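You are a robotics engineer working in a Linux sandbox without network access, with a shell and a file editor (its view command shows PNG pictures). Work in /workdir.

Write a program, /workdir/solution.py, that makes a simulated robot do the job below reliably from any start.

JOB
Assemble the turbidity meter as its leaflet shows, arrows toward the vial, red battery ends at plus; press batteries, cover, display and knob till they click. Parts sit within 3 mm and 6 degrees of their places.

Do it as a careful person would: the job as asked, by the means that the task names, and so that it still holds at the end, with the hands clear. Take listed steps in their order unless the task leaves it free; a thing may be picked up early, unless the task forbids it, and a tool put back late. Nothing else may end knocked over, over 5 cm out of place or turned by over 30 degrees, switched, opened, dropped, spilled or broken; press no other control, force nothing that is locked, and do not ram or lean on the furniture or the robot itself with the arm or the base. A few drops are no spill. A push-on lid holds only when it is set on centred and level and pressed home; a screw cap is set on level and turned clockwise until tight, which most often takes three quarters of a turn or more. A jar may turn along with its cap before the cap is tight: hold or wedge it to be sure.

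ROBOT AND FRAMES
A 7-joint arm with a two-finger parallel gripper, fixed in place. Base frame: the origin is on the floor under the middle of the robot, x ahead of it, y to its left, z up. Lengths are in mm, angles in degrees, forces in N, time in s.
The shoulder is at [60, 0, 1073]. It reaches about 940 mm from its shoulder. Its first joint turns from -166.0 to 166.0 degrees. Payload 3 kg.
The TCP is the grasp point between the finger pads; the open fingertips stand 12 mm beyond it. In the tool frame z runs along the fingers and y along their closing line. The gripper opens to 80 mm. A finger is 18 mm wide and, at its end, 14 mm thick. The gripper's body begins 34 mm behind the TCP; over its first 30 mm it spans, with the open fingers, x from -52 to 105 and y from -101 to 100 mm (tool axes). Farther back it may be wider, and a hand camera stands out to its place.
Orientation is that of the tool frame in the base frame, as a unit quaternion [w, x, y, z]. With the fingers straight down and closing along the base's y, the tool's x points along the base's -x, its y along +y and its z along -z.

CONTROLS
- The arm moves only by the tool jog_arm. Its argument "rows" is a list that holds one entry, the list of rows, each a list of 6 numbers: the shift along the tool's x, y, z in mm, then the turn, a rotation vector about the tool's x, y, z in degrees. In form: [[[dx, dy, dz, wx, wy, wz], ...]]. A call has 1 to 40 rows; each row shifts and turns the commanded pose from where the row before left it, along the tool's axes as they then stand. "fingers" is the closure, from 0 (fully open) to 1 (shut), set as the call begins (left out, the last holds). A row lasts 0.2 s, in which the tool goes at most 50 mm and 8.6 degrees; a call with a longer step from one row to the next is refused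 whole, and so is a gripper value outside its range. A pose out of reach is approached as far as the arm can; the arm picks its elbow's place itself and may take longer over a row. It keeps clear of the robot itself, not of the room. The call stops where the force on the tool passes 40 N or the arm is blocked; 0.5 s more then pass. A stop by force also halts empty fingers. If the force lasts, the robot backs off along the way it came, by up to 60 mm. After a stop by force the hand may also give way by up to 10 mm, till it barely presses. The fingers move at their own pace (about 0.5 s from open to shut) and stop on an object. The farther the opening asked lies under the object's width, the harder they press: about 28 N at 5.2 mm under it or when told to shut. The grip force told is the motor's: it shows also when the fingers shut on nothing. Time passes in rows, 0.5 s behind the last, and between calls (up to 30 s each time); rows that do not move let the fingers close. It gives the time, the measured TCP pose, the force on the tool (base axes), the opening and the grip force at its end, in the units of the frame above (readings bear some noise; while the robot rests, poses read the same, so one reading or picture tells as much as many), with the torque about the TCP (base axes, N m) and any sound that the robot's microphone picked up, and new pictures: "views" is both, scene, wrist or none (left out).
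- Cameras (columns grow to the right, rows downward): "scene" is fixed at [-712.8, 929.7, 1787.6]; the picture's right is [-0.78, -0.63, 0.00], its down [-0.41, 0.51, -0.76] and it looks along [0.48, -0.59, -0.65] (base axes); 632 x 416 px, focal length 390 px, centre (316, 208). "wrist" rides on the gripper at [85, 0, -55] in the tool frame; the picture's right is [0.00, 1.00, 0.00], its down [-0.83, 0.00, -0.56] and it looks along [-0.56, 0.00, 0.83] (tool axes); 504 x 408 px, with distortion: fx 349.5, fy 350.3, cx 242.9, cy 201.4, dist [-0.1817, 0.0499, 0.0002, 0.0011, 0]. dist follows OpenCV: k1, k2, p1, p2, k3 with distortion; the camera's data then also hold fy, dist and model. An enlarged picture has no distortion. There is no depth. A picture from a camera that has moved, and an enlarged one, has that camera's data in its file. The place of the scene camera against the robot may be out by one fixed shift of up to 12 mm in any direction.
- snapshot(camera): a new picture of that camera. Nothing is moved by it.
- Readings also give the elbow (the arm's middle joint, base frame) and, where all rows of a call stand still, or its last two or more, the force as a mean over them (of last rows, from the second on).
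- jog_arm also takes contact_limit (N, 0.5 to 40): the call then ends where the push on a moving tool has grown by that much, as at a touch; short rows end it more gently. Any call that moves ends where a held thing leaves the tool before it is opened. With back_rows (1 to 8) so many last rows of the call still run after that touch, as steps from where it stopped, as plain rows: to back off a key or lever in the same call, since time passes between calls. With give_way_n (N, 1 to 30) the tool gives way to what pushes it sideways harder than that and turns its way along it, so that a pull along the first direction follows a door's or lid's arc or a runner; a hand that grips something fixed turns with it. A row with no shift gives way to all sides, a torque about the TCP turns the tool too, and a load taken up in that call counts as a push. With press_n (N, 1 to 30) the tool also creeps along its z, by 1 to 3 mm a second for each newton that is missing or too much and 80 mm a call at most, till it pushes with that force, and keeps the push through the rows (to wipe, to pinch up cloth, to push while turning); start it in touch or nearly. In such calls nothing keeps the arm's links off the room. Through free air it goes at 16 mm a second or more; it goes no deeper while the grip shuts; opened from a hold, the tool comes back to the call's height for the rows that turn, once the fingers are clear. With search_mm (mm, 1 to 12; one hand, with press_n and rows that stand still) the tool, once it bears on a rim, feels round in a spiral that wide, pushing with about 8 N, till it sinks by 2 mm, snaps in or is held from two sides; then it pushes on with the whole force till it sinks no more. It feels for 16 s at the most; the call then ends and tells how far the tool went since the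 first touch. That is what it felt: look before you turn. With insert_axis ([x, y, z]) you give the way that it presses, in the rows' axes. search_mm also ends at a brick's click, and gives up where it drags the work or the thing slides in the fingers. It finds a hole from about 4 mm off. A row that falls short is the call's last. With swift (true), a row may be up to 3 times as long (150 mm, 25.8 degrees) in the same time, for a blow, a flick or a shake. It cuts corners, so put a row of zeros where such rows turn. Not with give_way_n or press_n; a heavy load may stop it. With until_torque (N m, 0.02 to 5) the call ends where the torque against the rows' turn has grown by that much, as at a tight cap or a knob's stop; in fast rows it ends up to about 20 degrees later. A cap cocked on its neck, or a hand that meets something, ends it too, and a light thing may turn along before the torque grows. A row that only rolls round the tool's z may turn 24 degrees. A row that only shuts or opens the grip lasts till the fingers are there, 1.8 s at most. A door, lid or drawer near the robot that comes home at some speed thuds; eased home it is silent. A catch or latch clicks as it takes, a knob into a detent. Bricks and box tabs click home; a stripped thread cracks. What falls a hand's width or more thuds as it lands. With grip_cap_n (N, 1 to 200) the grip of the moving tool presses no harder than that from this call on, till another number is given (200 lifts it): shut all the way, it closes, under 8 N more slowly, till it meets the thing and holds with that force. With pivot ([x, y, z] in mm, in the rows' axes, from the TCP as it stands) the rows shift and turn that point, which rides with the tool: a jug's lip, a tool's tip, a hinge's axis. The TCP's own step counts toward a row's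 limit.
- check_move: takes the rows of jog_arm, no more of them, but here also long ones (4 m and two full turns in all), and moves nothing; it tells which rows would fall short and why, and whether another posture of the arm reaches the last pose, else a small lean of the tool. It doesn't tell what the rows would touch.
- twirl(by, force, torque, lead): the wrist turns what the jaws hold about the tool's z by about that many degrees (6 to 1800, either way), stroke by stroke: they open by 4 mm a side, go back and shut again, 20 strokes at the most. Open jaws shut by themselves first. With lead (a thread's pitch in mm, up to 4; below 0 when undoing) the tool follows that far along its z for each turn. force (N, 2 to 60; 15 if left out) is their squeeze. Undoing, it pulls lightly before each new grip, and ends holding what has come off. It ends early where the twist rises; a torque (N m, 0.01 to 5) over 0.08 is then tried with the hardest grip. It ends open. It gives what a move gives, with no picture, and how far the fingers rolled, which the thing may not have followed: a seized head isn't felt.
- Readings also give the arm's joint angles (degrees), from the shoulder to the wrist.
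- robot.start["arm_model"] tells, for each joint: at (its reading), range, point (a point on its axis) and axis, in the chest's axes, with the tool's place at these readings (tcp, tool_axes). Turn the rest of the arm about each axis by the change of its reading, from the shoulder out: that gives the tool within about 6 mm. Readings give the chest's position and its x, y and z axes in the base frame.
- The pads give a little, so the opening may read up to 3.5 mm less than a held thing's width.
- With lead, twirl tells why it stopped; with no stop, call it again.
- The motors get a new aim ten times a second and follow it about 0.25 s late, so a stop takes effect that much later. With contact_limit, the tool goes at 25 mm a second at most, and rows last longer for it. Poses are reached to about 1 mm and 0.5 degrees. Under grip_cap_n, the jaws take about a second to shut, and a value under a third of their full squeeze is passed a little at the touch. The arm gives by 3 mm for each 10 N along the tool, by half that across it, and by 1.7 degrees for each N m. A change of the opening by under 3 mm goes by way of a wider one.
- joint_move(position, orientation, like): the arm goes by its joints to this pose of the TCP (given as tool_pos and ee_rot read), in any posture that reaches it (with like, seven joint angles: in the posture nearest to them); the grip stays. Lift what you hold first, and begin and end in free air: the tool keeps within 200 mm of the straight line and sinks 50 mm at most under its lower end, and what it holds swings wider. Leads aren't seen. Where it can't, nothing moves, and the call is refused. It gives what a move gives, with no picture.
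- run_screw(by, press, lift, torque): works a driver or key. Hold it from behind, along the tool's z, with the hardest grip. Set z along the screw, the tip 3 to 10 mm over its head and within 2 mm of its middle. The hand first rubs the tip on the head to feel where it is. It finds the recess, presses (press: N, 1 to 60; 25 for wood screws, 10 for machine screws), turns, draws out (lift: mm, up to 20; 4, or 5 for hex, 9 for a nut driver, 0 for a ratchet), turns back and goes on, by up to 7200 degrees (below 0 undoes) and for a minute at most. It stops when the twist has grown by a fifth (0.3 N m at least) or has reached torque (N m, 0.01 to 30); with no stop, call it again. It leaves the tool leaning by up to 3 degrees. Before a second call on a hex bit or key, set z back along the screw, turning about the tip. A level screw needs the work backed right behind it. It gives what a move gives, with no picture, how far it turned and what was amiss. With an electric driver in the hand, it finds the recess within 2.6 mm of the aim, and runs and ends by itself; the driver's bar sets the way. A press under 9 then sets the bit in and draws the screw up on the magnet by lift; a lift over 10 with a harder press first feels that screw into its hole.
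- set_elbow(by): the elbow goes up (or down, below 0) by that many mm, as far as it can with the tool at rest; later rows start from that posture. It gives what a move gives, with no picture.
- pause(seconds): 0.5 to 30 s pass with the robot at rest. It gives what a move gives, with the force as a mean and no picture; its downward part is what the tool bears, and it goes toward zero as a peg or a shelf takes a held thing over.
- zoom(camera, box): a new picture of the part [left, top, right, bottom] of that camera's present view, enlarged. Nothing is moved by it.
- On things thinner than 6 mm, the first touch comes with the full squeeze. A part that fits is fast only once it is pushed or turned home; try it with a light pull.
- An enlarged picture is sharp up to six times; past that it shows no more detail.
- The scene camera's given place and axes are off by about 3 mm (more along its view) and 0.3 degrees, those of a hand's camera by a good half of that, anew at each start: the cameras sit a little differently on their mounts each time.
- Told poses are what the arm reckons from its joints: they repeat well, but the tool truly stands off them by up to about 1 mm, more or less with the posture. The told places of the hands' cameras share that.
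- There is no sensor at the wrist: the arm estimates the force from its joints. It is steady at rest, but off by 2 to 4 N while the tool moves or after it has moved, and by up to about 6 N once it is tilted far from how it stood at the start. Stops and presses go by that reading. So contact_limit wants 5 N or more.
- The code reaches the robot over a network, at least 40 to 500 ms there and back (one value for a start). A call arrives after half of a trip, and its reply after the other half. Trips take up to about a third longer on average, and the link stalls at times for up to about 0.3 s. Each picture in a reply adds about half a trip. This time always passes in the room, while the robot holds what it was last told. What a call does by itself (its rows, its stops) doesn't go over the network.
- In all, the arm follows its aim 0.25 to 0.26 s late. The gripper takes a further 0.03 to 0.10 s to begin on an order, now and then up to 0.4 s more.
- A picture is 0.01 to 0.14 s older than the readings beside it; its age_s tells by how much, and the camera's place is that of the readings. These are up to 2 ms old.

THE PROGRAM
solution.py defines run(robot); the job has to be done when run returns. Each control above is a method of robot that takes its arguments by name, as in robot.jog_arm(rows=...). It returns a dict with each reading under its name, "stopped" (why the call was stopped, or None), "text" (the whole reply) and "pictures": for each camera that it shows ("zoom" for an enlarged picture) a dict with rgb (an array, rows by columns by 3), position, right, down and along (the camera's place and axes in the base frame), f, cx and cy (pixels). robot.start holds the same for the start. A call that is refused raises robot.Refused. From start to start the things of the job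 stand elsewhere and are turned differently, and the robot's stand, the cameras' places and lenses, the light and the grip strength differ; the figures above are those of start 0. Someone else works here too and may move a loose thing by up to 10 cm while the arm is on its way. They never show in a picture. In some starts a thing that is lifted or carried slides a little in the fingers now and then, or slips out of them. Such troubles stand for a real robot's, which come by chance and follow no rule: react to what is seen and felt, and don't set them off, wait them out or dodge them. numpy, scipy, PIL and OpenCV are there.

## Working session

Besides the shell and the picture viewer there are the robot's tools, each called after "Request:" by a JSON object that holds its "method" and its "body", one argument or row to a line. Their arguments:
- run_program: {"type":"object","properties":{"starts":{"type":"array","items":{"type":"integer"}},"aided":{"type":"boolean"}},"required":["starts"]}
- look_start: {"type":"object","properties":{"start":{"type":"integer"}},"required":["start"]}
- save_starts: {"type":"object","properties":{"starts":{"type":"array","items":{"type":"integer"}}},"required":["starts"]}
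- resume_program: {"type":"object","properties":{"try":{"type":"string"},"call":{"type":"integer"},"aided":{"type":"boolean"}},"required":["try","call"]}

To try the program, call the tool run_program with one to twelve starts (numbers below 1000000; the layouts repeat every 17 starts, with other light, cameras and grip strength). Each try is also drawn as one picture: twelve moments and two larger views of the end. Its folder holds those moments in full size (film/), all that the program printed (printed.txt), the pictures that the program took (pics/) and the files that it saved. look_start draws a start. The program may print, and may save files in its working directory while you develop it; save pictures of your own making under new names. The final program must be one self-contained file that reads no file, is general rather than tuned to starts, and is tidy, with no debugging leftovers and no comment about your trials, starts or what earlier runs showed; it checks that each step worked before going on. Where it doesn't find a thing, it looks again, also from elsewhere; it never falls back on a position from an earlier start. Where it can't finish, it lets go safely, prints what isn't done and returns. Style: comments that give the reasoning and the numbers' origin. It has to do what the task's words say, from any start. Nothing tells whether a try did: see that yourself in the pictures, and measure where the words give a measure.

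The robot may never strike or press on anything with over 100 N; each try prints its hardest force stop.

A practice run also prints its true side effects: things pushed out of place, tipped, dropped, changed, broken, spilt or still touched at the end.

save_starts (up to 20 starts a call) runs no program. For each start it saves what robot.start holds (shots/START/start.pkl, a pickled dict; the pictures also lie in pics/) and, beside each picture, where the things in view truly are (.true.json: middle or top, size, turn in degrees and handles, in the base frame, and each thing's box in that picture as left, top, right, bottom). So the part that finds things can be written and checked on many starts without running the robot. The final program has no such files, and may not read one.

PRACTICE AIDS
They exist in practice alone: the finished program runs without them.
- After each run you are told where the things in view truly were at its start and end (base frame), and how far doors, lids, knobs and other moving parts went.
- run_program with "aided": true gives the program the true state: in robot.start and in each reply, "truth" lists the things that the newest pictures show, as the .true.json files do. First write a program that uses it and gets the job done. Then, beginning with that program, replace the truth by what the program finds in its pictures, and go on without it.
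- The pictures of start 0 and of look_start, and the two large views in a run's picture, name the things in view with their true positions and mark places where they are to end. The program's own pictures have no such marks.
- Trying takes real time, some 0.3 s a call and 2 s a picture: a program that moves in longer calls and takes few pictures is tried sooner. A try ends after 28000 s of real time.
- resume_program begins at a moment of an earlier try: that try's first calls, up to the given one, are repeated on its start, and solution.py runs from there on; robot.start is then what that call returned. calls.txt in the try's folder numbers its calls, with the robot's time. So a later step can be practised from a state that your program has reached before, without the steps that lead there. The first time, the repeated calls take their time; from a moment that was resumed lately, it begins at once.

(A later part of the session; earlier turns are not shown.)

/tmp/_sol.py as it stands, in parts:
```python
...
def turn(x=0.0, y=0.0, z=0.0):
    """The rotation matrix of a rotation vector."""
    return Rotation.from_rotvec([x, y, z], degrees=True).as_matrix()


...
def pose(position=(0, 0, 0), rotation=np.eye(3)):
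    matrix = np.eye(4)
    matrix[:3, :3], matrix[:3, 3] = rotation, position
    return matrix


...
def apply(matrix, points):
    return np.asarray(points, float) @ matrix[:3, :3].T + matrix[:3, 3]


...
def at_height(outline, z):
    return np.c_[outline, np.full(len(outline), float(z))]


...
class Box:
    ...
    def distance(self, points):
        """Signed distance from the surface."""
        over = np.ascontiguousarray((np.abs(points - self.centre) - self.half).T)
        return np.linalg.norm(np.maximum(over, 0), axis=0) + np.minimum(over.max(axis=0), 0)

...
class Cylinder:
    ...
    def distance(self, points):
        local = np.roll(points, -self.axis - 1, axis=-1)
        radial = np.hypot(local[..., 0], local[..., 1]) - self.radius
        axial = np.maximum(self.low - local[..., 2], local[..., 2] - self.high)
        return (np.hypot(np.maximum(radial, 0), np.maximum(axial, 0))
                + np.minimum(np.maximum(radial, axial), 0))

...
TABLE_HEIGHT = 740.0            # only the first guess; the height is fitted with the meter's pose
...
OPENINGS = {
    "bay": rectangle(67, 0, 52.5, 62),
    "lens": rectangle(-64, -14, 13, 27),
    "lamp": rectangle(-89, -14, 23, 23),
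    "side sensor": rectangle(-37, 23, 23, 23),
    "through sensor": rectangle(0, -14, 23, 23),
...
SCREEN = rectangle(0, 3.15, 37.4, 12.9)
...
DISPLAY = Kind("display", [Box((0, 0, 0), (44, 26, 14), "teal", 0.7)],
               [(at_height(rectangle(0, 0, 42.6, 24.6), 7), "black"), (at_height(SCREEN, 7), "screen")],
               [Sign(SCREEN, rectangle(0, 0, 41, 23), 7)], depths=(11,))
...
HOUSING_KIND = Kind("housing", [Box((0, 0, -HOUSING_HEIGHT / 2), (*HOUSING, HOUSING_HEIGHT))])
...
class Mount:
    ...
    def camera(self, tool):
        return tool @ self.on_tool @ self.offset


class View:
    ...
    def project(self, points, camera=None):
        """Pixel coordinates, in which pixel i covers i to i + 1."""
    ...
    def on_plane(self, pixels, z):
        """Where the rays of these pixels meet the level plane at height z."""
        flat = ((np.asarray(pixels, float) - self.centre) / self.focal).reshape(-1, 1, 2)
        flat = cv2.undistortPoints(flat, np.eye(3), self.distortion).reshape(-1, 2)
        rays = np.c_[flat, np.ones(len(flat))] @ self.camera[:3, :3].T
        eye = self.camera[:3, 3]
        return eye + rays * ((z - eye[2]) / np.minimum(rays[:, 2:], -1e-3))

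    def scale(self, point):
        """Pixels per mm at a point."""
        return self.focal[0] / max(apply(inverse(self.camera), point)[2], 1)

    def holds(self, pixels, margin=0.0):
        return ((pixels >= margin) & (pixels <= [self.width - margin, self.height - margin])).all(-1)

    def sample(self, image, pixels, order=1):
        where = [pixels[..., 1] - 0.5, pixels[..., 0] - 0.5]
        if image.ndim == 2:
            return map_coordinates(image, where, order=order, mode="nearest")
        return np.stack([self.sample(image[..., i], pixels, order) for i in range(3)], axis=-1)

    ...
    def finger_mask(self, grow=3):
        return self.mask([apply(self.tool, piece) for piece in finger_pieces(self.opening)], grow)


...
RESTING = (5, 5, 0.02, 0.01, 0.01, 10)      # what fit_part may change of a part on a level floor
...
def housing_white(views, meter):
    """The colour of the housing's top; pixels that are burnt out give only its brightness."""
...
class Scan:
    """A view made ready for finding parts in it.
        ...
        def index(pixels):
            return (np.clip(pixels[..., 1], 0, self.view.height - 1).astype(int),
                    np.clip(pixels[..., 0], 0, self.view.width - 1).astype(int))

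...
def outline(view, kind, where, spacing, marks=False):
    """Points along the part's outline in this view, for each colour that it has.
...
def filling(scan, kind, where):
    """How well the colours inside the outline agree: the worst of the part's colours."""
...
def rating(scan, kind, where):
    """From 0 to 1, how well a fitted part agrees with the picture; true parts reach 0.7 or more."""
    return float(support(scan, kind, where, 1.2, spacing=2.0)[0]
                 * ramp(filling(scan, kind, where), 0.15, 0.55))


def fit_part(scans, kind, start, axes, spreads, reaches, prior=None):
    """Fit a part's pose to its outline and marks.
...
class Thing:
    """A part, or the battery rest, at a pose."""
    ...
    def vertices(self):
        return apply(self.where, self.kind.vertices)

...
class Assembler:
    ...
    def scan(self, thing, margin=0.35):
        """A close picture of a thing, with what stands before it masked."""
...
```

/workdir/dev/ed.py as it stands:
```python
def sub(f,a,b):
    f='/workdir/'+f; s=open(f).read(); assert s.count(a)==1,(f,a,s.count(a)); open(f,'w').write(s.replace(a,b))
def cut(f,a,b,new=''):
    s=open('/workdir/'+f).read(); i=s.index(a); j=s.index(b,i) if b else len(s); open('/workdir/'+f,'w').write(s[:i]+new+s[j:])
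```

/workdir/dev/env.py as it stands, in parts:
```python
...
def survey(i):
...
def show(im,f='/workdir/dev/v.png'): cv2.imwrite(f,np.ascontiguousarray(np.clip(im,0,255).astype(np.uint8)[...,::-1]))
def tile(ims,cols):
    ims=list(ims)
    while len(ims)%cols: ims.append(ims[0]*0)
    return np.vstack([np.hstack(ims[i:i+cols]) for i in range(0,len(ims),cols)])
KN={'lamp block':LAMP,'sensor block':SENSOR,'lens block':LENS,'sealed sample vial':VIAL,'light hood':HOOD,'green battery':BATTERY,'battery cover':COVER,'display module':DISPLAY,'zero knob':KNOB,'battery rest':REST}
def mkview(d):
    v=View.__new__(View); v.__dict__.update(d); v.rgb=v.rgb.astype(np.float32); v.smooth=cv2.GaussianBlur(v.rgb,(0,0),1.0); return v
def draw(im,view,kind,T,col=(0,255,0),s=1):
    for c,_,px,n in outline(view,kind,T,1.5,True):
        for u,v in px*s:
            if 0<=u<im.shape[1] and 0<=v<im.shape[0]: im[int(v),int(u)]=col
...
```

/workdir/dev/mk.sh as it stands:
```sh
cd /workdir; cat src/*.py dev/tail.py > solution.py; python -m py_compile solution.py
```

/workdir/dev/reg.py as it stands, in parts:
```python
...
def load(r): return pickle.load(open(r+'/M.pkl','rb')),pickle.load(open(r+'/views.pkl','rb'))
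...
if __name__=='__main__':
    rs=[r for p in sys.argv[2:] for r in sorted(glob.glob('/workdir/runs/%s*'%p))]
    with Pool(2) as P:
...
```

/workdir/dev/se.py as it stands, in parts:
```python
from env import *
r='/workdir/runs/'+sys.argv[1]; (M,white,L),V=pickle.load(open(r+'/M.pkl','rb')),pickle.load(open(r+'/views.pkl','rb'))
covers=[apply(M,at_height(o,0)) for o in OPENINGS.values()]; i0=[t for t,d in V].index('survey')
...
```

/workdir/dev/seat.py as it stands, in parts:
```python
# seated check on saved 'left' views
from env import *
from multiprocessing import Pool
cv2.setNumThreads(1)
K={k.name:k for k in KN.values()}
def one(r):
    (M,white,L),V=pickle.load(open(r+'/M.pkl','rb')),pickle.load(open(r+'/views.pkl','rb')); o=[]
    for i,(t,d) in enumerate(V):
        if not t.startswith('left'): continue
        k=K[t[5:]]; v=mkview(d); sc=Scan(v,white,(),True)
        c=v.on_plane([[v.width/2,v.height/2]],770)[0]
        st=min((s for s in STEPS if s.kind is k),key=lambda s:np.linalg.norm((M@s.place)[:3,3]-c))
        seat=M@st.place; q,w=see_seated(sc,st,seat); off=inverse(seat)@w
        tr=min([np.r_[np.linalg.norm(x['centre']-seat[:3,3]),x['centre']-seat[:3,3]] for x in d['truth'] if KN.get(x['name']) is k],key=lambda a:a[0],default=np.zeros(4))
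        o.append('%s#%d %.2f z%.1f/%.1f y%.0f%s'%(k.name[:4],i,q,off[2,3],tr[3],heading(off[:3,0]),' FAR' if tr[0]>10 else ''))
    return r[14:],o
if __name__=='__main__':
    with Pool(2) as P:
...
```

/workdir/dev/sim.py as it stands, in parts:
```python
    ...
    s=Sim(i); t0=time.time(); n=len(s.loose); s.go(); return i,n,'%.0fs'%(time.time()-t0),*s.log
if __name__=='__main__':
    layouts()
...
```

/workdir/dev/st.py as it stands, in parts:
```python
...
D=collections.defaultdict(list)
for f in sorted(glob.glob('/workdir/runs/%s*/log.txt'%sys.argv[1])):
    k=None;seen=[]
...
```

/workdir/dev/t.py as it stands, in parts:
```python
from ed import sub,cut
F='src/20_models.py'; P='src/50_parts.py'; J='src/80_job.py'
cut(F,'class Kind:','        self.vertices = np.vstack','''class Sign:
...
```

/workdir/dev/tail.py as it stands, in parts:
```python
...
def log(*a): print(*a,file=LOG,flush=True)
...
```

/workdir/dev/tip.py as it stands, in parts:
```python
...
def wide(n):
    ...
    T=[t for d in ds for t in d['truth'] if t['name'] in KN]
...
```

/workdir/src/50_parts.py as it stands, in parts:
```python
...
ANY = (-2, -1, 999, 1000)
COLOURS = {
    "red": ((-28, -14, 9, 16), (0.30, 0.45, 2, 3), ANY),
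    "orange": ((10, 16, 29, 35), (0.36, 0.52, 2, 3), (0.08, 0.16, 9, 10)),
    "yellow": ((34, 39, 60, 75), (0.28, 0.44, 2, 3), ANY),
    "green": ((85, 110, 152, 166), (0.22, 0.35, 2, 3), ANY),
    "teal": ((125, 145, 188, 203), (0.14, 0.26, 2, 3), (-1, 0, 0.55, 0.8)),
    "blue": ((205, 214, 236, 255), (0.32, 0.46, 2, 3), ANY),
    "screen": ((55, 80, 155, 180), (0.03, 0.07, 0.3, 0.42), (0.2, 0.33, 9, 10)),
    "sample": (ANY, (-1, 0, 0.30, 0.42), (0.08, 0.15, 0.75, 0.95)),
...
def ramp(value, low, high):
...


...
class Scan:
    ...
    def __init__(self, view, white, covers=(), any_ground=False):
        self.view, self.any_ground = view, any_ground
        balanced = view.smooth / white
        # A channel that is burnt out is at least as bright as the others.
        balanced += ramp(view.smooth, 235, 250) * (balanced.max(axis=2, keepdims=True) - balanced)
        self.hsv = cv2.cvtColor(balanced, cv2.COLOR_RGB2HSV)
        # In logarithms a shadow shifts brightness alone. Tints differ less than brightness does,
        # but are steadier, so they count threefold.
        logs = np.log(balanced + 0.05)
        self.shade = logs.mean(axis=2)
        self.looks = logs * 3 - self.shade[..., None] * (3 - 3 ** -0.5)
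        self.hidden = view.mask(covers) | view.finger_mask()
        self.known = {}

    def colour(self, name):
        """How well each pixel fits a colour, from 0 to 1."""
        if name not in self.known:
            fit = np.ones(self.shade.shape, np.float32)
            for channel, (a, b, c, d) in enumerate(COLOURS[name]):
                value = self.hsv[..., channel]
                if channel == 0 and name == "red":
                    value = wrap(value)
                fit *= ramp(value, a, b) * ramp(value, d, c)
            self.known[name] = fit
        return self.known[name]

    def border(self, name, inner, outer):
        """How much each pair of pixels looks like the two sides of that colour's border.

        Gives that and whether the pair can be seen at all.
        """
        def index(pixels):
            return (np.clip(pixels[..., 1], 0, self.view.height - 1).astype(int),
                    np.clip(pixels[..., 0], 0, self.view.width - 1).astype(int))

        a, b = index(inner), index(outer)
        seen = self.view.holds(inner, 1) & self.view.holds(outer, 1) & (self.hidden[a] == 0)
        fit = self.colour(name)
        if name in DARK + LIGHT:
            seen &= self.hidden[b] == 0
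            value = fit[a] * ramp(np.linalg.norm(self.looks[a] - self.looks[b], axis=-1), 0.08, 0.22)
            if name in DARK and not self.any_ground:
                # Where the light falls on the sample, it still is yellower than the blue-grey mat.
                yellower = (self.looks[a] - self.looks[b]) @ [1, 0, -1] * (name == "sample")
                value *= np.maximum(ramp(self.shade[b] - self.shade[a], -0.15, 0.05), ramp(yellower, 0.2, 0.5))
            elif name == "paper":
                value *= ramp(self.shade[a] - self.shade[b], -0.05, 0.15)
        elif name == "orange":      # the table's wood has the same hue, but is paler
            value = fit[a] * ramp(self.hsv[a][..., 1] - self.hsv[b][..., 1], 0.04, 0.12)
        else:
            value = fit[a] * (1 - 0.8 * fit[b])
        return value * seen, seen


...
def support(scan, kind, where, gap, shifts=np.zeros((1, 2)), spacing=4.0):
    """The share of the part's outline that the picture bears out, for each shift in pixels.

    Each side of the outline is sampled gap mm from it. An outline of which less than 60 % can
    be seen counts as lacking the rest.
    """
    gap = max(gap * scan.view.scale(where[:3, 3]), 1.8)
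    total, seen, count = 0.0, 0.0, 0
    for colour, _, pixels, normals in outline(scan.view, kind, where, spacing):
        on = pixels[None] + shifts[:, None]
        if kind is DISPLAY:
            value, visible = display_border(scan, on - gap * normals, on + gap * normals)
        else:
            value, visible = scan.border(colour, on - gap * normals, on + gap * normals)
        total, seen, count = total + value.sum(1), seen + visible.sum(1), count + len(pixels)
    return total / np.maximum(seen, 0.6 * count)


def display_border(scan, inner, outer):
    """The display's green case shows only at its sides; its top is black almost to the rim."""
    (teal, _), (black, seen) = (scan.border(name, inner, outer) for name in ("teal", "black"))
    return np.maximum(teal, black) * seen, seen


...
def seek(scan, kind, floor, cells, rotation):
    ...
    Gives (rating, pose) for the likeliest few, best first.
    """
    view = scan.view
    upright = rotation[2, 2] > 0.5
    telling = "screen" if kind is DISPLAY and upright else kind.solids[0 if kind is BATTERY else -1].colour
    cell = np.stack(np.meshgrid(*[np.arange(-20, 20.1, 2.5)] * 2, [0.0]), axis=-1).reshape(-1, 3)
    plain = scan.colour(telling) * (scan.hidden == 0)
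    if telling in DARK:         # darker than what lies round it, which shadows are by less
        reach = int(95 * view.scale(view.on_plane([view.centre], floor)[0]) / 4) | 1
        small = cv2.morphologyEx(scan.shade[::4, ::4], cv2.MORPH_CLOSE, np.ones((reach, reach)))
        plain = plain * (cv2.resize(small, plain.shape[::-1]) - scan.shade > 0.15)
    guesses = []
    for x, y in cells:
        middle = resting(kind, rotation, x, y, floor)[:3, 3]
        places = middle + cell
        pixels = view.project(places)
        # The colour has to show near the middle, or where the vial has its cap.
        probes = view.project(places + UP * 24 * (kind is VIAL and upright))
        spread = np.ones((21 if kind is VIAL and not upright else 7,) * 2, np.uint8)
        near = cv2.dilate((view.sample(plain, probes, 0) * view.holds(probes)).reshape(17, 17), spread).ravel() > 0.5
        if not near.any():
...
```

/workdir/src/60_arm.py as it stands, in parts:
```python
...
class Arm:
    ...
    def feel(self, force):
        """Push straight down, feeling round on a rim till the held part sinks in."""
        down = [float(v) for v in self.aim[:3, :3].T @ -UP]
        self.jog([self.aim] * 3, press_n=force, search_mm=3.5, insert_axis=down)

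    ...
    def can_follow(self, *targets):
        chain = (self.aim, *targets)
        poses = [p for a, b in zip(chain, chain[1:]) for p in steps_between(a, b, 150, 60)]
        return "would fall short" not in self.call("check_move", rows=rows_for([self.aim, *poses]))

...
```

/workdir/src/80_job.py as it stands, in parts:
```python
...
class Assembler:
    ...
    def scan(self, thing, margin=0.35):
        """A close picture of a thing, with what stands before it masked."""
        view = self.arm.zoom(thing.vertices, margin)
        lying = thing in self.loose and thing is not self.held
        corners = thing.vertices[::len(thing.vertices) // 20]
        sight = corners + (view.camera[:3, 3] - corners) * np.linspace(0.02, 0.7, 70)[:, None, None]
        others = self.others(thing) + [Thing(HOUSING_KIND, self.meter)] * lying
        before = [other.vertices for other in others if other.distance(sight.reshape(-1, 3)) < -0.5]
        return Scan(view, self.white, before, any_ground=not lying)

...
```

View /workdir/dev/v.png

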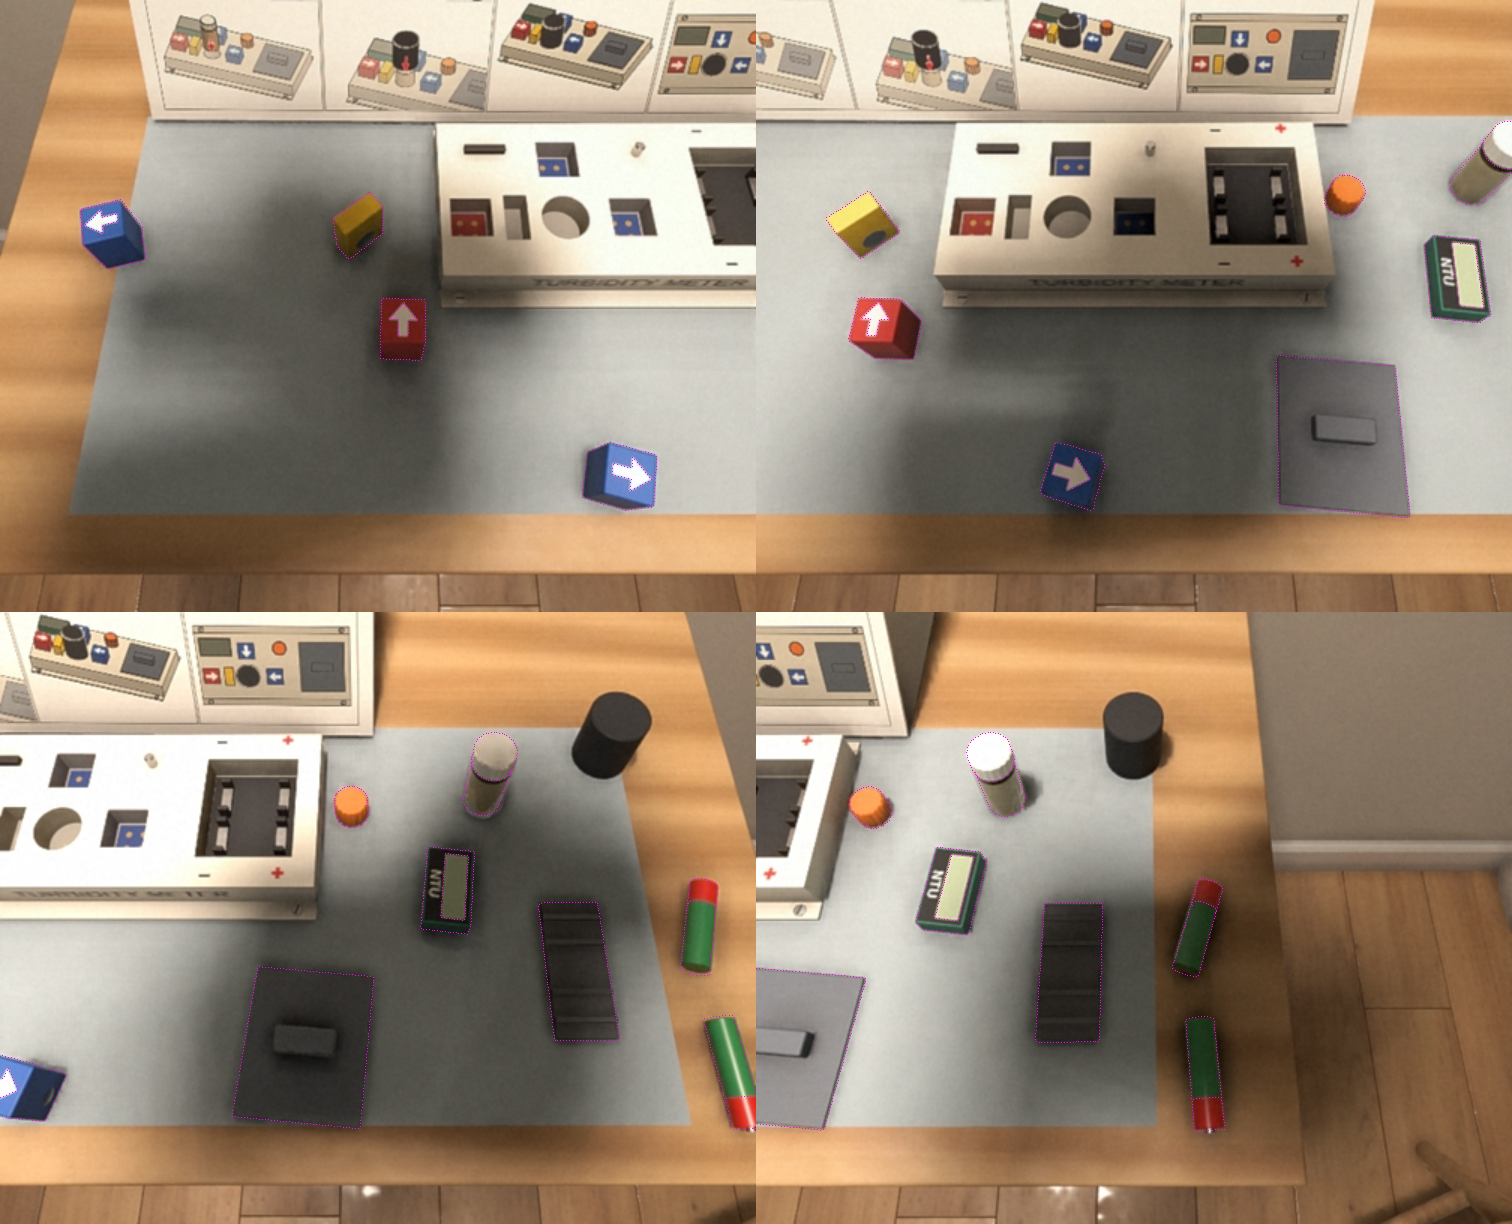

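```bash
cd /workdir/dev; export OMP_NUM_THREADS=1; cat > col.py <<'E'
# ratings at the true poses in survey views; col.py [hsv]
from env import *
from multiprocessing import Pool
cv2.setNumThreads(1)
def data(i):
    if isinstance(i,int):
        vs,tr,M=survey(i); return vs,[tr]*len(vs),M,housing_white(vs,M)
    (M,white,L),V=pickle.load(open(i+'/M.pkl','rb')),pickle.load(open(i+'/views.pkl','rb')); i0=[t for t,d in V].index('survey')
    return [mkview(d) for t,d in V[i0:i0+5]],[d['truth'] for _,d in V[i0:i0+5]],M,white
def one(i):
    vs,trs,M,white=data(i); out=[]
    for n,(v,tr) in enumerate(zip(vs,trs)):
        s=Scan(v,white,[apply(M,at_height(o,0)) for o in OPENINGS.values()])
        things=[Thing(KN[t['name']],pose(t['centre'],turn(z=t['yaw']))) for t in tr if t['name'] in KN]
        for th in things:
            if not v.holds(v.project(th.vertices),3).all(): continue
            c=th.vertices[::len(th.vertices)//20]; sight=(c+(v.camera[:3,3]-c)*np.linspace(.02,.7,70)[:,None,None]).reshape(-1,3)
            if any(o.distance(sight)<0 for o in things+[Thing(HOUSING_KIND,M)] if o is not th) or v.sample(v.finger_mask(),v.project(c),0).any(): continue
            w=fit_part([s],th.kind,th.where,np.eye(3),RESTING,(3,1.5)); H={}
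            for colour,_,px,nn in outline(v,th.kind,w,2): H[colour]=np.median(v.sample(s.hsv,px-2*nn,0)+([0,0,0]),0)
            out.append((th.kind.name,str(i).split('/')[-1]+'#%d'%n,rating(s,th.kind,w),filling(s,th.kind,w),H))
    return out
RUNS=sorted({r.split('_')[-1]:r for r in sorted(glob.glob('/workdir/runs/0[1-9]*')) if int(r[14:17])>=14 and 'start9' not in r[17:] and os.path.exists(r+'/views.pkl') and pickle.load(open(r+'/views.pkl','rb'))[0][1].get('truth') is not None}.values())
if __name__=='__main__':
    with Pool(2) as P: a=sum(P.map(one,[*range(17),*RUNS]),[])
    for k in KN.values():
        v=sorted([x for x in a if x[0]==k.name],key=lambda x:x[2])
        print('%-13s n%d'%(k.name,len(v)),np.percentile([x[2] for x in v],[2,10,25,50]),*['%s %.2f/%.2f'%x[1:4] for x in v[:4]])
        if len(sys.argv)>1:
            for c in v[0][4]:
                h=np.array([x[4][c] for x in v if c in x[4]]); print('      ',c,'H',np.percentile(h[:,0],[1,10,90,99]).round(),'S',np.percentile(h[:,1],[1,10,90,99]),'V',np.percentile(h[:,2],[1,10,90,99]))
E
python col.py hsv
```

```text
multiprocessing.pool.RemoteTraceback: 
"""
Traceback (most recent call last):
  File "/workdir/dev/col.py", line 17, in one
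    c=th.vertices[::len(th.vertices)//20]; sight=(c+(v.camera[:3,3]-c)*np.linspace(.02,.7,70)[:,None,None]).reshape(-1,3)
      ~~~~~~~~~~~^^^^^^^^^^^^^^^^^^^^^^^^
ValueError: slice step cannot be zero
"""

The above exception was the direct cause of the following exception:

Traceback (most recent call last):
  File "/workdir/dev/col.py", line 25, in <module>
    with Pool(2) as P: a=sum(P.map(one,[*range(17),*RUNS]),[])
                             ~~~~~^^^^^^^^^^^^^^^^^^^^^^^^
ValueError: slice step cannot be zero
```

```bash
cd /workdir/dev; export OMP_NUM_THREADS=1; sed -i 's|len(th.vertices)//20\]|len(th.vertices)//20+1]|' col.py; sed -i 's|thing.vertices\[::len(thing.vertices) // 20\]|thing.vertices[::len(thing.vertices) // 20 + 1]|' ../src/80_job.py; time python col.py hsv
```

```text
lamp block    n63 [0.65 0.73 0.79 0.85] 018_start6#0 0.62/0.76 018_start6#2 0.64/0.77 7#1 0.68/0.79 14#0 0.68/0.64
       red H [  1.   2. 358. 359.] S [0.42 0.46 0.61 0.66] V [0.3  0.38 0.73 1.01]
sensor block  n117 [0.57 0.75 0.91 0.95] 7#1 0.43/0.70 7#1 0.51/0.68 6#0 0.55/0.62 15#1 0.60/0.72
       blue H [221. 221. 224. 227.] S [0.44 0.51 0.63 0.66] V [0.34 0.38 0.7  0.91]
lens block    n58 [0.31 0.69 0.77 0.83] 018_start6#0 0.29/0.49 7#1 0.30/0.59 018_start6#2 0.33/0.56 7#3 0.49/0.73
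       yellow H [44. 44. 48. 60.] S [0.34 0.49 0.72 0.74] V [0.44 0.48 0.91 1.08]
vial          n78 [0.71 0.84 0.89 0.93] 4#3 0.62/0.84 018_start6#4 0.69/0.87 12#3 0.72/0.80 2#3 0.77/0.98
       white H [ 34. 191. 223. 257.] S [0.01 0.02 0.09 0.12] V [0.41 0.58 1.26 1.69]
       sample H [ 42.  46. 149. 207.] S [0.04 0.04 0.11 0.13] V [0.24 0.32 0.51 0.65]
hood          n55 [0.52 0.76 0.95 0.99] 018_start6#4 0.30/0.41 018_start6#3 0.52/0.54 7#0 0.59/0.80 3#0 0.70/0.69
       black H [ 24.  26. 218. 221.] S [0.04 0.06 0.21 0.44] V [0.09 0.13 0.28 0.35]
battery       n111 [0.71 0.75 0.77 0.81] 7#2 0.38/0.44 2#2 0.52/0.73 6#0 0.71/0.58 3#0 0.71/0.57
       red H [  1.   3.  96. 357.] S [0.51 0.61 0.77 0.78] V [0.28 0.38 0.7  0.85]
       green H [117. 123. 144. 146.] S [0.36 0.4  0.49 0.51] V [0.17 0.24 0.48 0.58]
cover         n68 [0.63 0.77 0.88 0.98] 7#1 0.45/0.87 018_start6#2 0.62/0.70 7#3 0.65/1.00 018_start16#4 0.65/0.64
       grey H [214. 216. 219. 225.] S [0.1  0.17 0.23 0.25] V [0.22 0.29 0.67 0.76]
display       n59 [0.25 0.5  0.63 0.75] 018_start6#4 0.18/0.35 018_start6#2 0.24/0.31 6#0 0.33/0.98 8#0 0.46/0.97
       teal H [131. 165. 184. 192.] S [0.14 0.16 0.32 0.36] V [0.16 0.24 0.44 0.56]
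knob          n58 [0.52 0.78 0.91 0.96] 018_start6#4 0.47/0.63 018_start6#3 0.52/0.69 7#1 0.53/0.56 018_start6#2 0.55/0.73
       orange H [20. 21. 25. 25.] S [0.46 0.57 0.72 0.79] V [0.49 0.62 0.96 1.16]
battery rest  n57 [0.69 0.91 0.98 1.  ] 12#2 0.52/0.52 7#3 0.68/0.92 12#0 0.76/0.82 12#3 0.76/0.81
       grey H [213. 217. 222. 233.] S [0.05 0.08 0.16 0.17] V [0.14 0.19 0.41 0.5 ]
real	0m14.698s
user	0m26.555s
sys	0m0.705s
```

```bash
cd /workdir/dev; export OMP_NUM_THREADS=1; python - <<'E'
from ed import *
f='src/50_parts.py'
sub(f,'"red": ((-28, -14, 9, 16), (0.30, 0.45, 2, 3), ANY),','"red": ((-28, -14, 9, 16), (0.22, 0.36, 2, 3), ANY),')
sub(f,'"orange": ((10, 16, 29, 35), (0.36, 0.52, 2, 3),','"orange": ((10, 16, 29, 38), (0.32, 0.46, 2, 3),')
sub(f,'"yellow": ((34, 39, 60, 75), (0.28, 0.44, 2, 3), ANY),','"yellow": ((34, 39, 64, 78), (0.16, 0.30, 2, 3), ANY),')
sub(f,'(205, 214, 236, 255), (0.32, 0.46, 2, 3)','(205, 214, 236, 255), (0.30, 0.42, 2, 3)')
sub(f,'''        self.hsv = cv2.cvtColor(balanced, cv2.COLOR_RGB2HSV)
''','''        self.hsv = cv2.cvtColor(balanced, cv2.COLOR_RGB2HSV)
        # White was taken in the hand's shadow. The mat is about 0.85 of it, so where the ground is
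        # brighter than that, the light is stronger.
        self.hsv[..., 2] /= np.maximum(self.ground(self.hsv[..., 2]) / 0.85, 1)
''')
sub(f,'''    def colour(self, name):
        """How well''','''    def ground(self, image):
        """An image of brightness with all dark things closed over that are up to 95 mm wide."""
        view = self.view
        reach = min(int(95 * view.scale(view.on_plane([view.centre], TABLE_HEIGHT)[0]) / 4), 60) | 1
        small = cv2.morphologyEx(image[::4, ::4], cv2.MORPH_CLOSE, np.ones((reach, reach)))
        return cv2.resize(small, image.shape[::-1])

    def colour(self, name):
        """How well''')
cut(f,'''        reach = int(95 * view.scale(view.on_plane([view.centre], floor)[0]) / 4) | 1''','''    guesses = []
    for x, y in cells:''','''        plain = plain * (scan.ground(scan.shade) - scan.shade > 0.15)
''')
E
python col.py; sed -i 's/where\[:3, 3\]), 1.8)/where[:3, 3]), 2.4)/' ../src/50_parts.py; python col.py hsv
```

```text
lamp block    n63 [0.82 0.86 0.9  0.94] 7#1 0.73/0.85 14#0 0.82/0.76 11#0 0.82/0.71 018_start6#2 0.84/0.82
sensor block  n117 [0.67 0.83 0.94 0.97] 7#1 0.46/0.76 7#1 0.51/0.70 6#0 0.66/0.69 15#1 0.70/0.75
lens block    n58 [0.37 0.83 0.86 0.9 ] 7#3 0.20/0.60 7#1 0.31/0.66 018_start6#0 0.75/0.78 018_start6#2 0.76/0.75
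vial          n78 [0.75 0.85 0.89 0.93] 4#3 0.62/0.84 12#3 0.72/0.80 2#3 0.77/0.98 1#3 0.80/1.00
hood          n55 [0.72 0.88 0.95 0.99] 7#0 0.59/0.80 7#2 0.72/0.84 3#0 0.77/0.74 015_start1#4 0.86/0.88
battery       n111 [0.71 0.74 0.77 0.81] 7#2 0.37/0.44 2#2 0.47/0.74 6#0 0.71/0.58 3#0 0.71/0.57
cover         n68 [0.68 0.84 0.9  0.99] 7#1 0.45/0.94 7#3 0.65/1.00 014_start2#3 0.74/1.00 018_start6#3 0.77/1.00
display       n59 [0.38 0.51 0.64 0.77] 018_start6#2 0.36/0.31 018_start6#4 0.38/0.36 6#0 0.40/0.97 8#0 0.47/0.97
knob          n58 [0.64 0.84 0.96 0.99] 7#1 0.54/0.58 018_start6#4 0.62/0.73 018_start6#2 0.73/0.75 018_start6#3 0.75/0.74
battery rest  n57 [0.69 0.91 0.98 1.  ] 12#2 0.52/0.52 7#3 0.68/0.96 12#0 0.76/0.82 12#3 0.76/0.81
lamp block    n63 [0.88 0.9  0.91 0.96] 11#0 0.85/0.71 3#0 0.87/0.76 5#0 0.88/0.75 10#0 0.89/0.77
       red H [  1.   3. 358. 359.] S [0.42 0.46 0.61 0.66] V [0.3  0.36 0.64 0.67]
sensor block  n117 [0.78 0.88 0.95 0.97] 7#1 0.55/0.76 7#1 0.57/0.70 6#0 0.78/0.69 15#1 0.78/0.75
       blue H [221. 221. 224. 227.] S [0.44 0.52 0.63 0.65] V [0.34 0.38 0.6  0.69]
lens block    n58 [0.42 0.88 0.9  0.94] 7#3 0.20/0.60 7#1 0.35/0.66 018_start6#2 0.85/0.75 016_start8#0 0.86/0.90
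       yellow H [44. 44. 48. 58.] S [0.34 0.48 0.72 0.74] V [0.42 0.47 0.78 0.83]
vial          n78 [0.78 0.89 0.92 0.95] 4#3 0.65/0.84 12#3 0.72/0.80 018_start6#4 0.83/0.88 2#3 0.83/0.98
       white H [ 34. 191. 223. 257.] S [0.01 0.02 0.09 0.12] V [0.41 0.58 0.85 0.86]
       sample H [ 42.  46. 147. 208.] S [0.04 0.04 0.11 0.13] V [0.24 0.32 0.45 0.51]
hood          n55 [0.72 0.97 0.99 1.  ] 7#0 0.64/0.80 7#2 0.71/0.84 3#0 0.88/0.74 6#2 0.93/0.85
       black H [ 24.  26. 218. 221.] S [0.04 0.06 0.21 0.44] V [0.09 0.13 0.26 0.3 ]
battery       n111 [0.74 0.77 0.81 0.87] 7#2 0.39/0.44 6#0 0.72/0.58 14#0 0.74/0.58 7#0 0.75/0.68
       red H [  1.   3.  68. 357.] S [0.5  0.61 0.77 0.78] V [0.28 0.38 0.69 0.76]
       green H [117. 123. 144. 146.] S [0.36 0.4  0.49 0.51] V [0.17 0.24 0.47 0.5 ]
cover         n68 [0.78 0.86 0.93 0.99] 7#1 0.45/0.94 12#3 0.78/1.00 7#3 0.79/1.00 014_start2#3 0.82/1.00
       grey H [214. 216. 219. 225.] S [0.1  0.17 0.23 0.25] V [0.22 0.29 0.57 0.62]
display       n59 [0.42 0.51 0.64 0.77] 018_start6#2 0.36/0.31 018_start6#4 0.41/0.36 6#0 0.46/0.97 8#0 0.47/0.97
       teal H [129. 165. 184. 193.] S [0.14 0.16 0.32 0.36] V [0.16 0.24 0.38 0.43]
knob          n58 [0.93 1.   1.   1.  ] 7#1 0.55/0.58 018_start6#4 0.93/0.73 018_start6#3 0.97/0.74 015_start1#1 0.98/0.83
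       orange H [20. 21. 25. 25.] S [0.47 0.57 0.72 0.79] V [0.49 0.6  0.8  0.81]
battery rest  n57 [0.68 0.93 0.99 1.  ] 12#2 0.51/0.52 7#3 0.68/0.96 12#3 0.73/0.81 12#0 0.74/0.82
       grey H [213. 217. 222. 233.] S [0.05 0.08 0.16 0.17] V [0.14 0.19 0.41 0.46]
```

```bash
cd /workdir/dev; export OMP_NUM_THREADS=1; python - <<'E'
from ed import *
f='src/50_parts.py'
cut(f,'''        elif name == "orange": ''','''        return value * seen, seen''','''        else:       # the table's wood and the mat may have the same hue, but are paler
            value = fit[a] * np.maximum(1 - 0.8 * fit[b], ramp(self.hsv[a][..., 1] - self.hsv[b][..., 1], 0.04, 0.12))
''')
sub(f,'''    (teal, _), (black, seen) = (scan.border(name, inner, outer) for name in ("teal", "black"))
    return np.maximum(teal, black) * seen, seen''','''    (teal, _), (dark, seen) = (scan.border(name, inner, outer) for name in ("teal", "grey"))
    return np.maximum(teal, dark) * seen, seen''')
sub('dev/col.py','''            out.append((th''','''            if th.kind is DISPLAY: H['screen']=np.median(v.sample(s.hsv,v.project(apply(w,at_height(SCREEN*.5+[0,1.5],7))),0),0); print(i,H['screen']) if filling(s,th.kind,w)<.7 else 0
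            out.append((th''')
E
python col.py hsv | grep -v -E "^ +(red|blue|yel|white|sam|black|green|grey|orange)"
```

```text
/workdir/runs/018_start6 [167.49   0.14   0.81]
/workdir/runs/018_start6 [165.77   0.13   0.86]
/workdir/runs/018_start7 [157.59   0.13   0.84]
lamp block    n63 [0.88 0.9  0.91 0.96] 11#0 0.85/0.71 3#0 0.87/0.76 5#0 0.88/0.75 10#0 0.89/0.77
sensor block  n117 [0.62 0.87 0.95 0.97] 7#1 0.41/0.58 7#1 0.53/0.65 10#3 0.55/0.72 6#0 0.78/0.69
lens block    n58 [0.82 0.88 0.9  0.94] 7#1 0.33/0.64 7#3 0.82/0.83 018_start6#2 0.85/0.75 016_start8#0 0.86/0.90
vial          n78 [0.78 0.89 0.92 0.95] 4#3 0.65/0.84 12#3 0.72/0.80 018_start6#4 0.83/0.88 2#3 0.83/0.98
hood          n55 [0.72 0.97 0.99 1.  ] 7#0 0.64/0.80 7#2 0.71/0.84 3#0 0.88/0.74 6#2 0.93/0.85
battery       n111 [0.74 0.77 0.81 0.87] 7#2 0.39/0.43 6#0 0.72/0.58 14#0 0.74/0.58 7#0 0.75/0.66
cover         n68 [0.78 0.86 0.93 0.99] 7#1 0.45/0.94 12#3 0.78/1.00 7#3 0.79/1.00 014_start2#3 0.82/1.00
display       n59 [0.5  0.83 0.93 0.98] 018_start6#2 0.38/0.31 018_start6#4 0.45/0.35 5#0 0.77/0.92 5#1 0.78/0.99
       teal H [127. 166. 184. 193.] S [0.14 0.17 0.32 0.36] V [0.16 0.24 0.38 0.42]
       screen H [ 95. 112. 149. 166.] S [0.08 0.11 0.13 0.15] V [0.39 0.59 0.85 0.86]
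knob          n58 [0.93 1.   1.   1.  ] 7#1 0.62/0.64 018_start6#4 0.93/0.73 018_start6#3 0.97/0.74 015_start1#1 0.98/0.83
battery rest  n57 [0.68 0.93 0.99 1.  ] 12#2 0.51/0.52 7#3 0.68/0.96 12#3 0.73/0.81 12#0 0.74/0.82
```

```bash
cd /workdir/dev; export OMP_NUM_THREADS=1; python - <<'E'
from ed import *
f='src/50_parts.py'
sub(f,'(55, 80, 155, 180)','(55, 80, 172, 195)')
E
python - <<'E'
from env import *
ims=[]
for i,n in((7,1),(10,3)):
    vs,tr,M=survey(i); white=housing_white(vs,M); s=Scan(vs[n],white); print(white)
    im=vs[n].rgb.copy()
    for t in tr:
        if t['name'] in KN: draw(im,vs[n],KN[t['name']],pose(t['centre'],turn(z=t['yaw'])),(255,0,255))
    ims+=[im[::-1,::-1],np.dstack([s.colour('blue'),s.colour('yellow'),s.hsv[...,1]])[::-1,::-1]*255]
show(tile(ims,2))
E
```

```text
[191.67 168.53 144.  ]
[202.96 193.28 169.3 ]
```

View /workdir/dev/v.png

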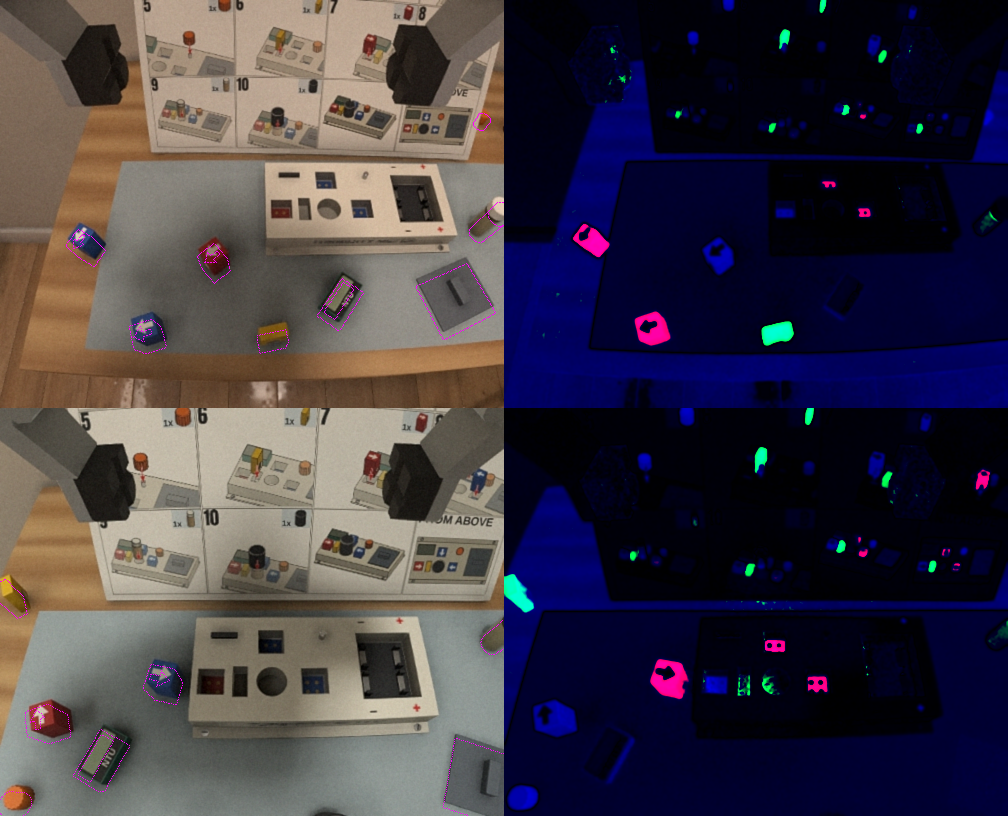

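```bash
cd /workdir/dev; export OMP_NUM_THREADS=1; python reg.py survey 018 016 015 014; python seat.py 018 | cut -c1-420; python reg.py held 018 015_start1
```

```text
018_start16 leaf 0.00 [-1. -0.] n=11 [] false [(0.66, 'battery rest'), (0.62, 'cover')] 32s
018_start3 leaf 0.00 [-1. -4.] n=12 ['battery 0.72 e1'] false [(0.68, 'battery rest'), (0.58, 'battery rest')] 31s
018_start6 leaf 0.00 [4. 5.] n=12 [] false [(0.57, 'cover'), (0.51, 'battery rest')] 33s
018_start7 leaf 0.00 [6. 1.] n=10 [] false [(0.67, 'battery rest'), (0.58, 'battery rest')] 34s
016_start8 leaf 0.00 [ 1. -2.] n=12 [] false [(0.58, 'battery rest'), (0.57, 'battery rest')] 32s
016_start9 leaf 0.00 [-3.  1.] n=12 [] false [(0.69, 'battery rest'), (0.52, 'vial')] 33s
015_start1 leaf 0.00 [ 4. -2.] n=12 [] false [(0.67, 'battery rest'), (0.67, 'battery rest')] 31s
015_start16 leaf 0.00 [-37.   0.] n=11 [] false [(0.63, 'cover'), (0.54, 'battery rest')] 32s
015_start3 leaf 0.00 [ 1. -4.] n=12 [] false [(0.67, 'battery rest'), (0.6, 'battery rest')] 31s
015_start7 leaf 0.00 [6. 2.] n=10 [] false [(0.56, 'battery rest'), (0.56, 'battery rest')] 34s
014_start2 leaf 0.00 [22. -4.] n=12 [] false [(0.63, 'battery rest'), (0.6, 'battery rest')] 32s
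014_start3 leaf 0.00 [20. -3.] n=12 [] false [(0.68, 'battery rest'), (0.6, 'battery rest')] 30s
014_start4 leaf 0.00 [-62.  -1.] n=12 [] false [(0.67, 'battery rest'), (0.57, 'battery rest')] 31s
014_start5 leaf 0.00 [-102.   -0.] n=12 [] false [(0.7, 'cover'), (0.65, 'battery rest')] 30s
014_start6 leaf 0.00 [ 1. -1.] n=12 [] false [(0.58, 'cover'), (0.53, 'battery rest')] 31s
014_start7 leaf 0.00 [6. 1.] n=11 ['knob 0.57 e5'] false [(0.58, 'battery rest'), (0.57, 'battery rest')] 30s
018_start16 batt#24 0.76 z7.5/6.6 y0 | batt#34 0.74 z7.7/6.6 y0 | cove#40 1.00 z0.1/0.6 y-1 | disp#50 1.00 z0.2/0.6 y-0 | knob#60 1.00 z-0.2/0.6 y-0 | lens#66 1.00 z0.1/0.6 y-0 | lamp#72 0.74 z-0.4/0.6 y-0 | sens#78 1.00 z0.2/0.6 y-1 | sens#89 1.00 z-0.0/0.6 y-0 | vial#95 0.96 z2.3/0.6 y-0 | hood#101 1.00 z-1.2/0.6 y0
018_start3 batt#20 0.99 z2.8/6.4 y0 | batt#26 0.77 z6.2/6.4 y-0 | cove#32 1.00 z0.3/0.4 y0 | disp#38 1.00 z0.6/0.4 y-0 | knob#52 1.00 z-0.2/0.4 y-0 | lens#58 1.00 z0.2/0.4 y-0 | lamp#64 0.74 z-0.5/0.4 y-1 | sens#70 1.00 z1.5/0.4 y0 | sens#76 1.00 z-0.2/0.4 y-0 | vial#82 0.97 z2.7/0.4 y-0 | hood#88 0.97 z-1.1/0.4 y-0
018_start6 batt#23 0.70 z7.6/6.7 y0 | batt#29 0.67 z1.8/6.7 y-1 | cove#35 1.00 z0.4/0.7 y-0 | disp#45 1.00 z0.5/0.7 y-0 | knob#56 1.00 z-0.1/0.7 y0 | lens#62 1.00 z0.3/0.7 y0 | lamp#68 0.72 z-0.6/0.7 y-0 | sens#74 1.00 z0.0/0.7 y0 | sens#85 1.00 z-0.1/0.7 y-0 | vial#91 0.97 z2.9/0.7 y0 | hood#98 0.97 z-0.9/0.7 y-1
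018_start7 batt#36 0.65 z2.1/6.4 y-0 | batt#71 0.76 z6.2/6.4 y0 | cove#77 1.00 z0.2/0.4 y0 | disp#83 1.00 z0.1/0.4 y-0 | knob#97 1.00 z-0.2/0.4 y0 | lens#103 1.00 z-0.1/0.4 y0 | lamp#109 0.84 z-0.4/0.4 y0 | sens#115 1.00 z0.1/0.4 y-0 | sens#121 1.00 z0.0/0.4 y-0 | vial#127 0.95 z2.1/0.4 y0 | hood#133 1.00 z-1.3/0.4 y-0
lamp block 5 first [-0.3  0.4  1.6] [0.4 0.8 0.5] change [0.1 0.  0.1]
sensor block 15 first [-0.5  0.2  1.4] [0.7 0.8 1.3] change [0.1 0.1 0.1] 816#83[1.4 0.2 3. ] 86#79[-1.4  0.8  0.1]
lens block 5 first [ 0.   0.1 -0.1] [0.3 0.6 0.1] change [0.  0.1 0.2] 87#101[-0.3  3.8 -0.1]
vial 5 first [ 1.7 -1.1  2. ] [0.3 0.6 0.4] change [0.3 0.2 0.8] 83#80[-1.7  0.7 -1.8]
hood 6 first [-0.8  0.4 -0.7] [0.5 0.6 0.2] change [0.1 0.  0.1]
battery 14 first [-0.7  0.2  0.5] [1.4 1.3 0.5] change [0.5 0.4 0.4] 83#18[ 2.5 -1.6  0.5] 83#24[ 1.2 -0.9  1. ] 86#27[0.5 0.4 2.6] 51#17[ 4.3 -3.9 -0.2]
cover 6 first [ 0.2 -0.1 -0. ] [0.8 0.8 0.3] change [0.1 0.1 0.1] 86#33[ 1.6 -0.6 -0.5]
display 9 first [ 1.5 -1.2  1.2] [1.  0.9 1.6] change [0.2 0.2 0.1] 86#43[-0.2 -0.4 -4.2] 87#81[-2.1  1.3 -0.6]
knob 14 first [ 0.1 -0.5  0.1] [1.7 1.8 0.5] change [0.2 0.1 0. ] 816#54[2.1 1.1 0.4] 86#50[-0.8  1.   0.1]
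```

```bash
cd /workdir; sh dev/mk.sh; cat > dev/sum.py <<'E'
# sum.py RUNPREFIX : the unusual lines of each log
import sys,glob,re
for r in [r for p in sys.argv[1:] for r in sorted(glob.glob('/workdir/runs/%s*'%p))]:
    L=open(r+'/log.txt').read().split('\n'); o=[]; step=''
    for i,l in enumerate(L):
        if l.startswith('====='): step=l[6:]
        m=re.search(r'err \[ *(\S+) +(\S+) +(\S+) *\]',l)
        if l.startswith(('!!',' MISSED','Traceback',' inspect',' pressed False',' seated None')) or 'passed its limit' in l or 'blocked' in l or 'thud' in l or 'search_mm' in l or 'would fall short' in l or (l.startswith('calib') and 'False' in l): o.append('%d %s: %s'%(i+1,step,re.sub(r' +',' ',l)[:150] if not l.startswith('   ') else re.sub(r' +',' ',l)[:60]+' ... '+l[-110:]))
        elif m and l.startswith((' hover',' held',' last')) and max(abs(float(x)) for x in m.groups())>2.6: o.append('%d %s: %s'%(i+1,step,re.sub(r' +',' ',l)[:130]))
        elif l.startswith(' last') and float(l.split()[2])<0.55: o.append('%d %s: %s'%(i+1,step,l[:20]))
    print('##',r[14:],'asides',sum('ASIDE' in l for l in L),'presses',sum(l.startswith(' pressed') for l in L),*['\n  '+x for x in o])
E
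python dev/sum.py 018
```

```text
## 018_start16 asides 4 presses 2 
  210 knob:  197 r3 {'press_n': 20, 'search_mm': 3.5} 345.3 [455.5, 457. ... opped in row 3: it sank and bears again, or is held from two sides; the commanded pose is now the measured one
## 018_start3 asides 3 presses 3
## 018_start6 asides 3 presses 3 
  119 display:  125 r3 {'fingers': 0.6} 255.3 [639.2, 51.9, 752.7] [1.1, -0 ... ol passed its limit at 40 N (the readings are from after the stop); the commanded pose is now the measured one 
  229 lamp:  213 r3 {'press_n': 9, 'search_mm': 3.5} 409.6 [754.0, 199.4 ... opped in row 3: it sank and bears again, or is held from two sides; the commanded pose is now the measured one
## 018_start7 asides 3 presses 2 
  31 :  inspect sensor block #26 [-218, -141, -8] z axis [ 0. -0. 1.] err [ 0.22 0.31 -0.41] yaw -0 tilt 0 
  36 :  inspect sensor block #30 [-299, -50, -8] z axis [0. 0. 1.] err [ 0.78 -0. -0.37] yaw 1 tilt 0 
  79 front battery: !! SETBACK in assemble the battery is not in the fingers 
  100 front battery:  inspect sensor block #57 [-218, -141, -8] z axis [-0. -0. 1.] err [ 0.26 0.18 -0.41] yaw 0 tilt 0 
  105 front battery:  inspect sensor block #61 [-299, -50, -8] z axis [0. 0. 1.] err [ 0.78 0.01 -0.41] yaw 1 tilt 0 
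  110 front battery:  inspect battery #65 [285, -106, -19] z axis [0. 0. 1.] err [-0.4 -0.01 -0.32] yaw -0 tilt 18 
  244 knob:  303 r3 {'press_n': 20, 'search_mm': 3.5} 638.4 [526.0, 528. ... opped in row 3: it sank and bears again, or is held from two sides; the commanded pose is now the measured one 
  262 lens:  held #101 [-0.16 0.11 3.59] [ 0.01 -0.02 0.02] err [ 0.22 -0.38 3.17] yaw -180 tilt 0 
  313 side sensor:  360 r3 {'press_n': 9, 'search_mm': 3.5} 724.9 [491.7, 558.4 ... opped in row 3: it sank and bears again, or is held from two sides; the commanded pose is now the measured one
```

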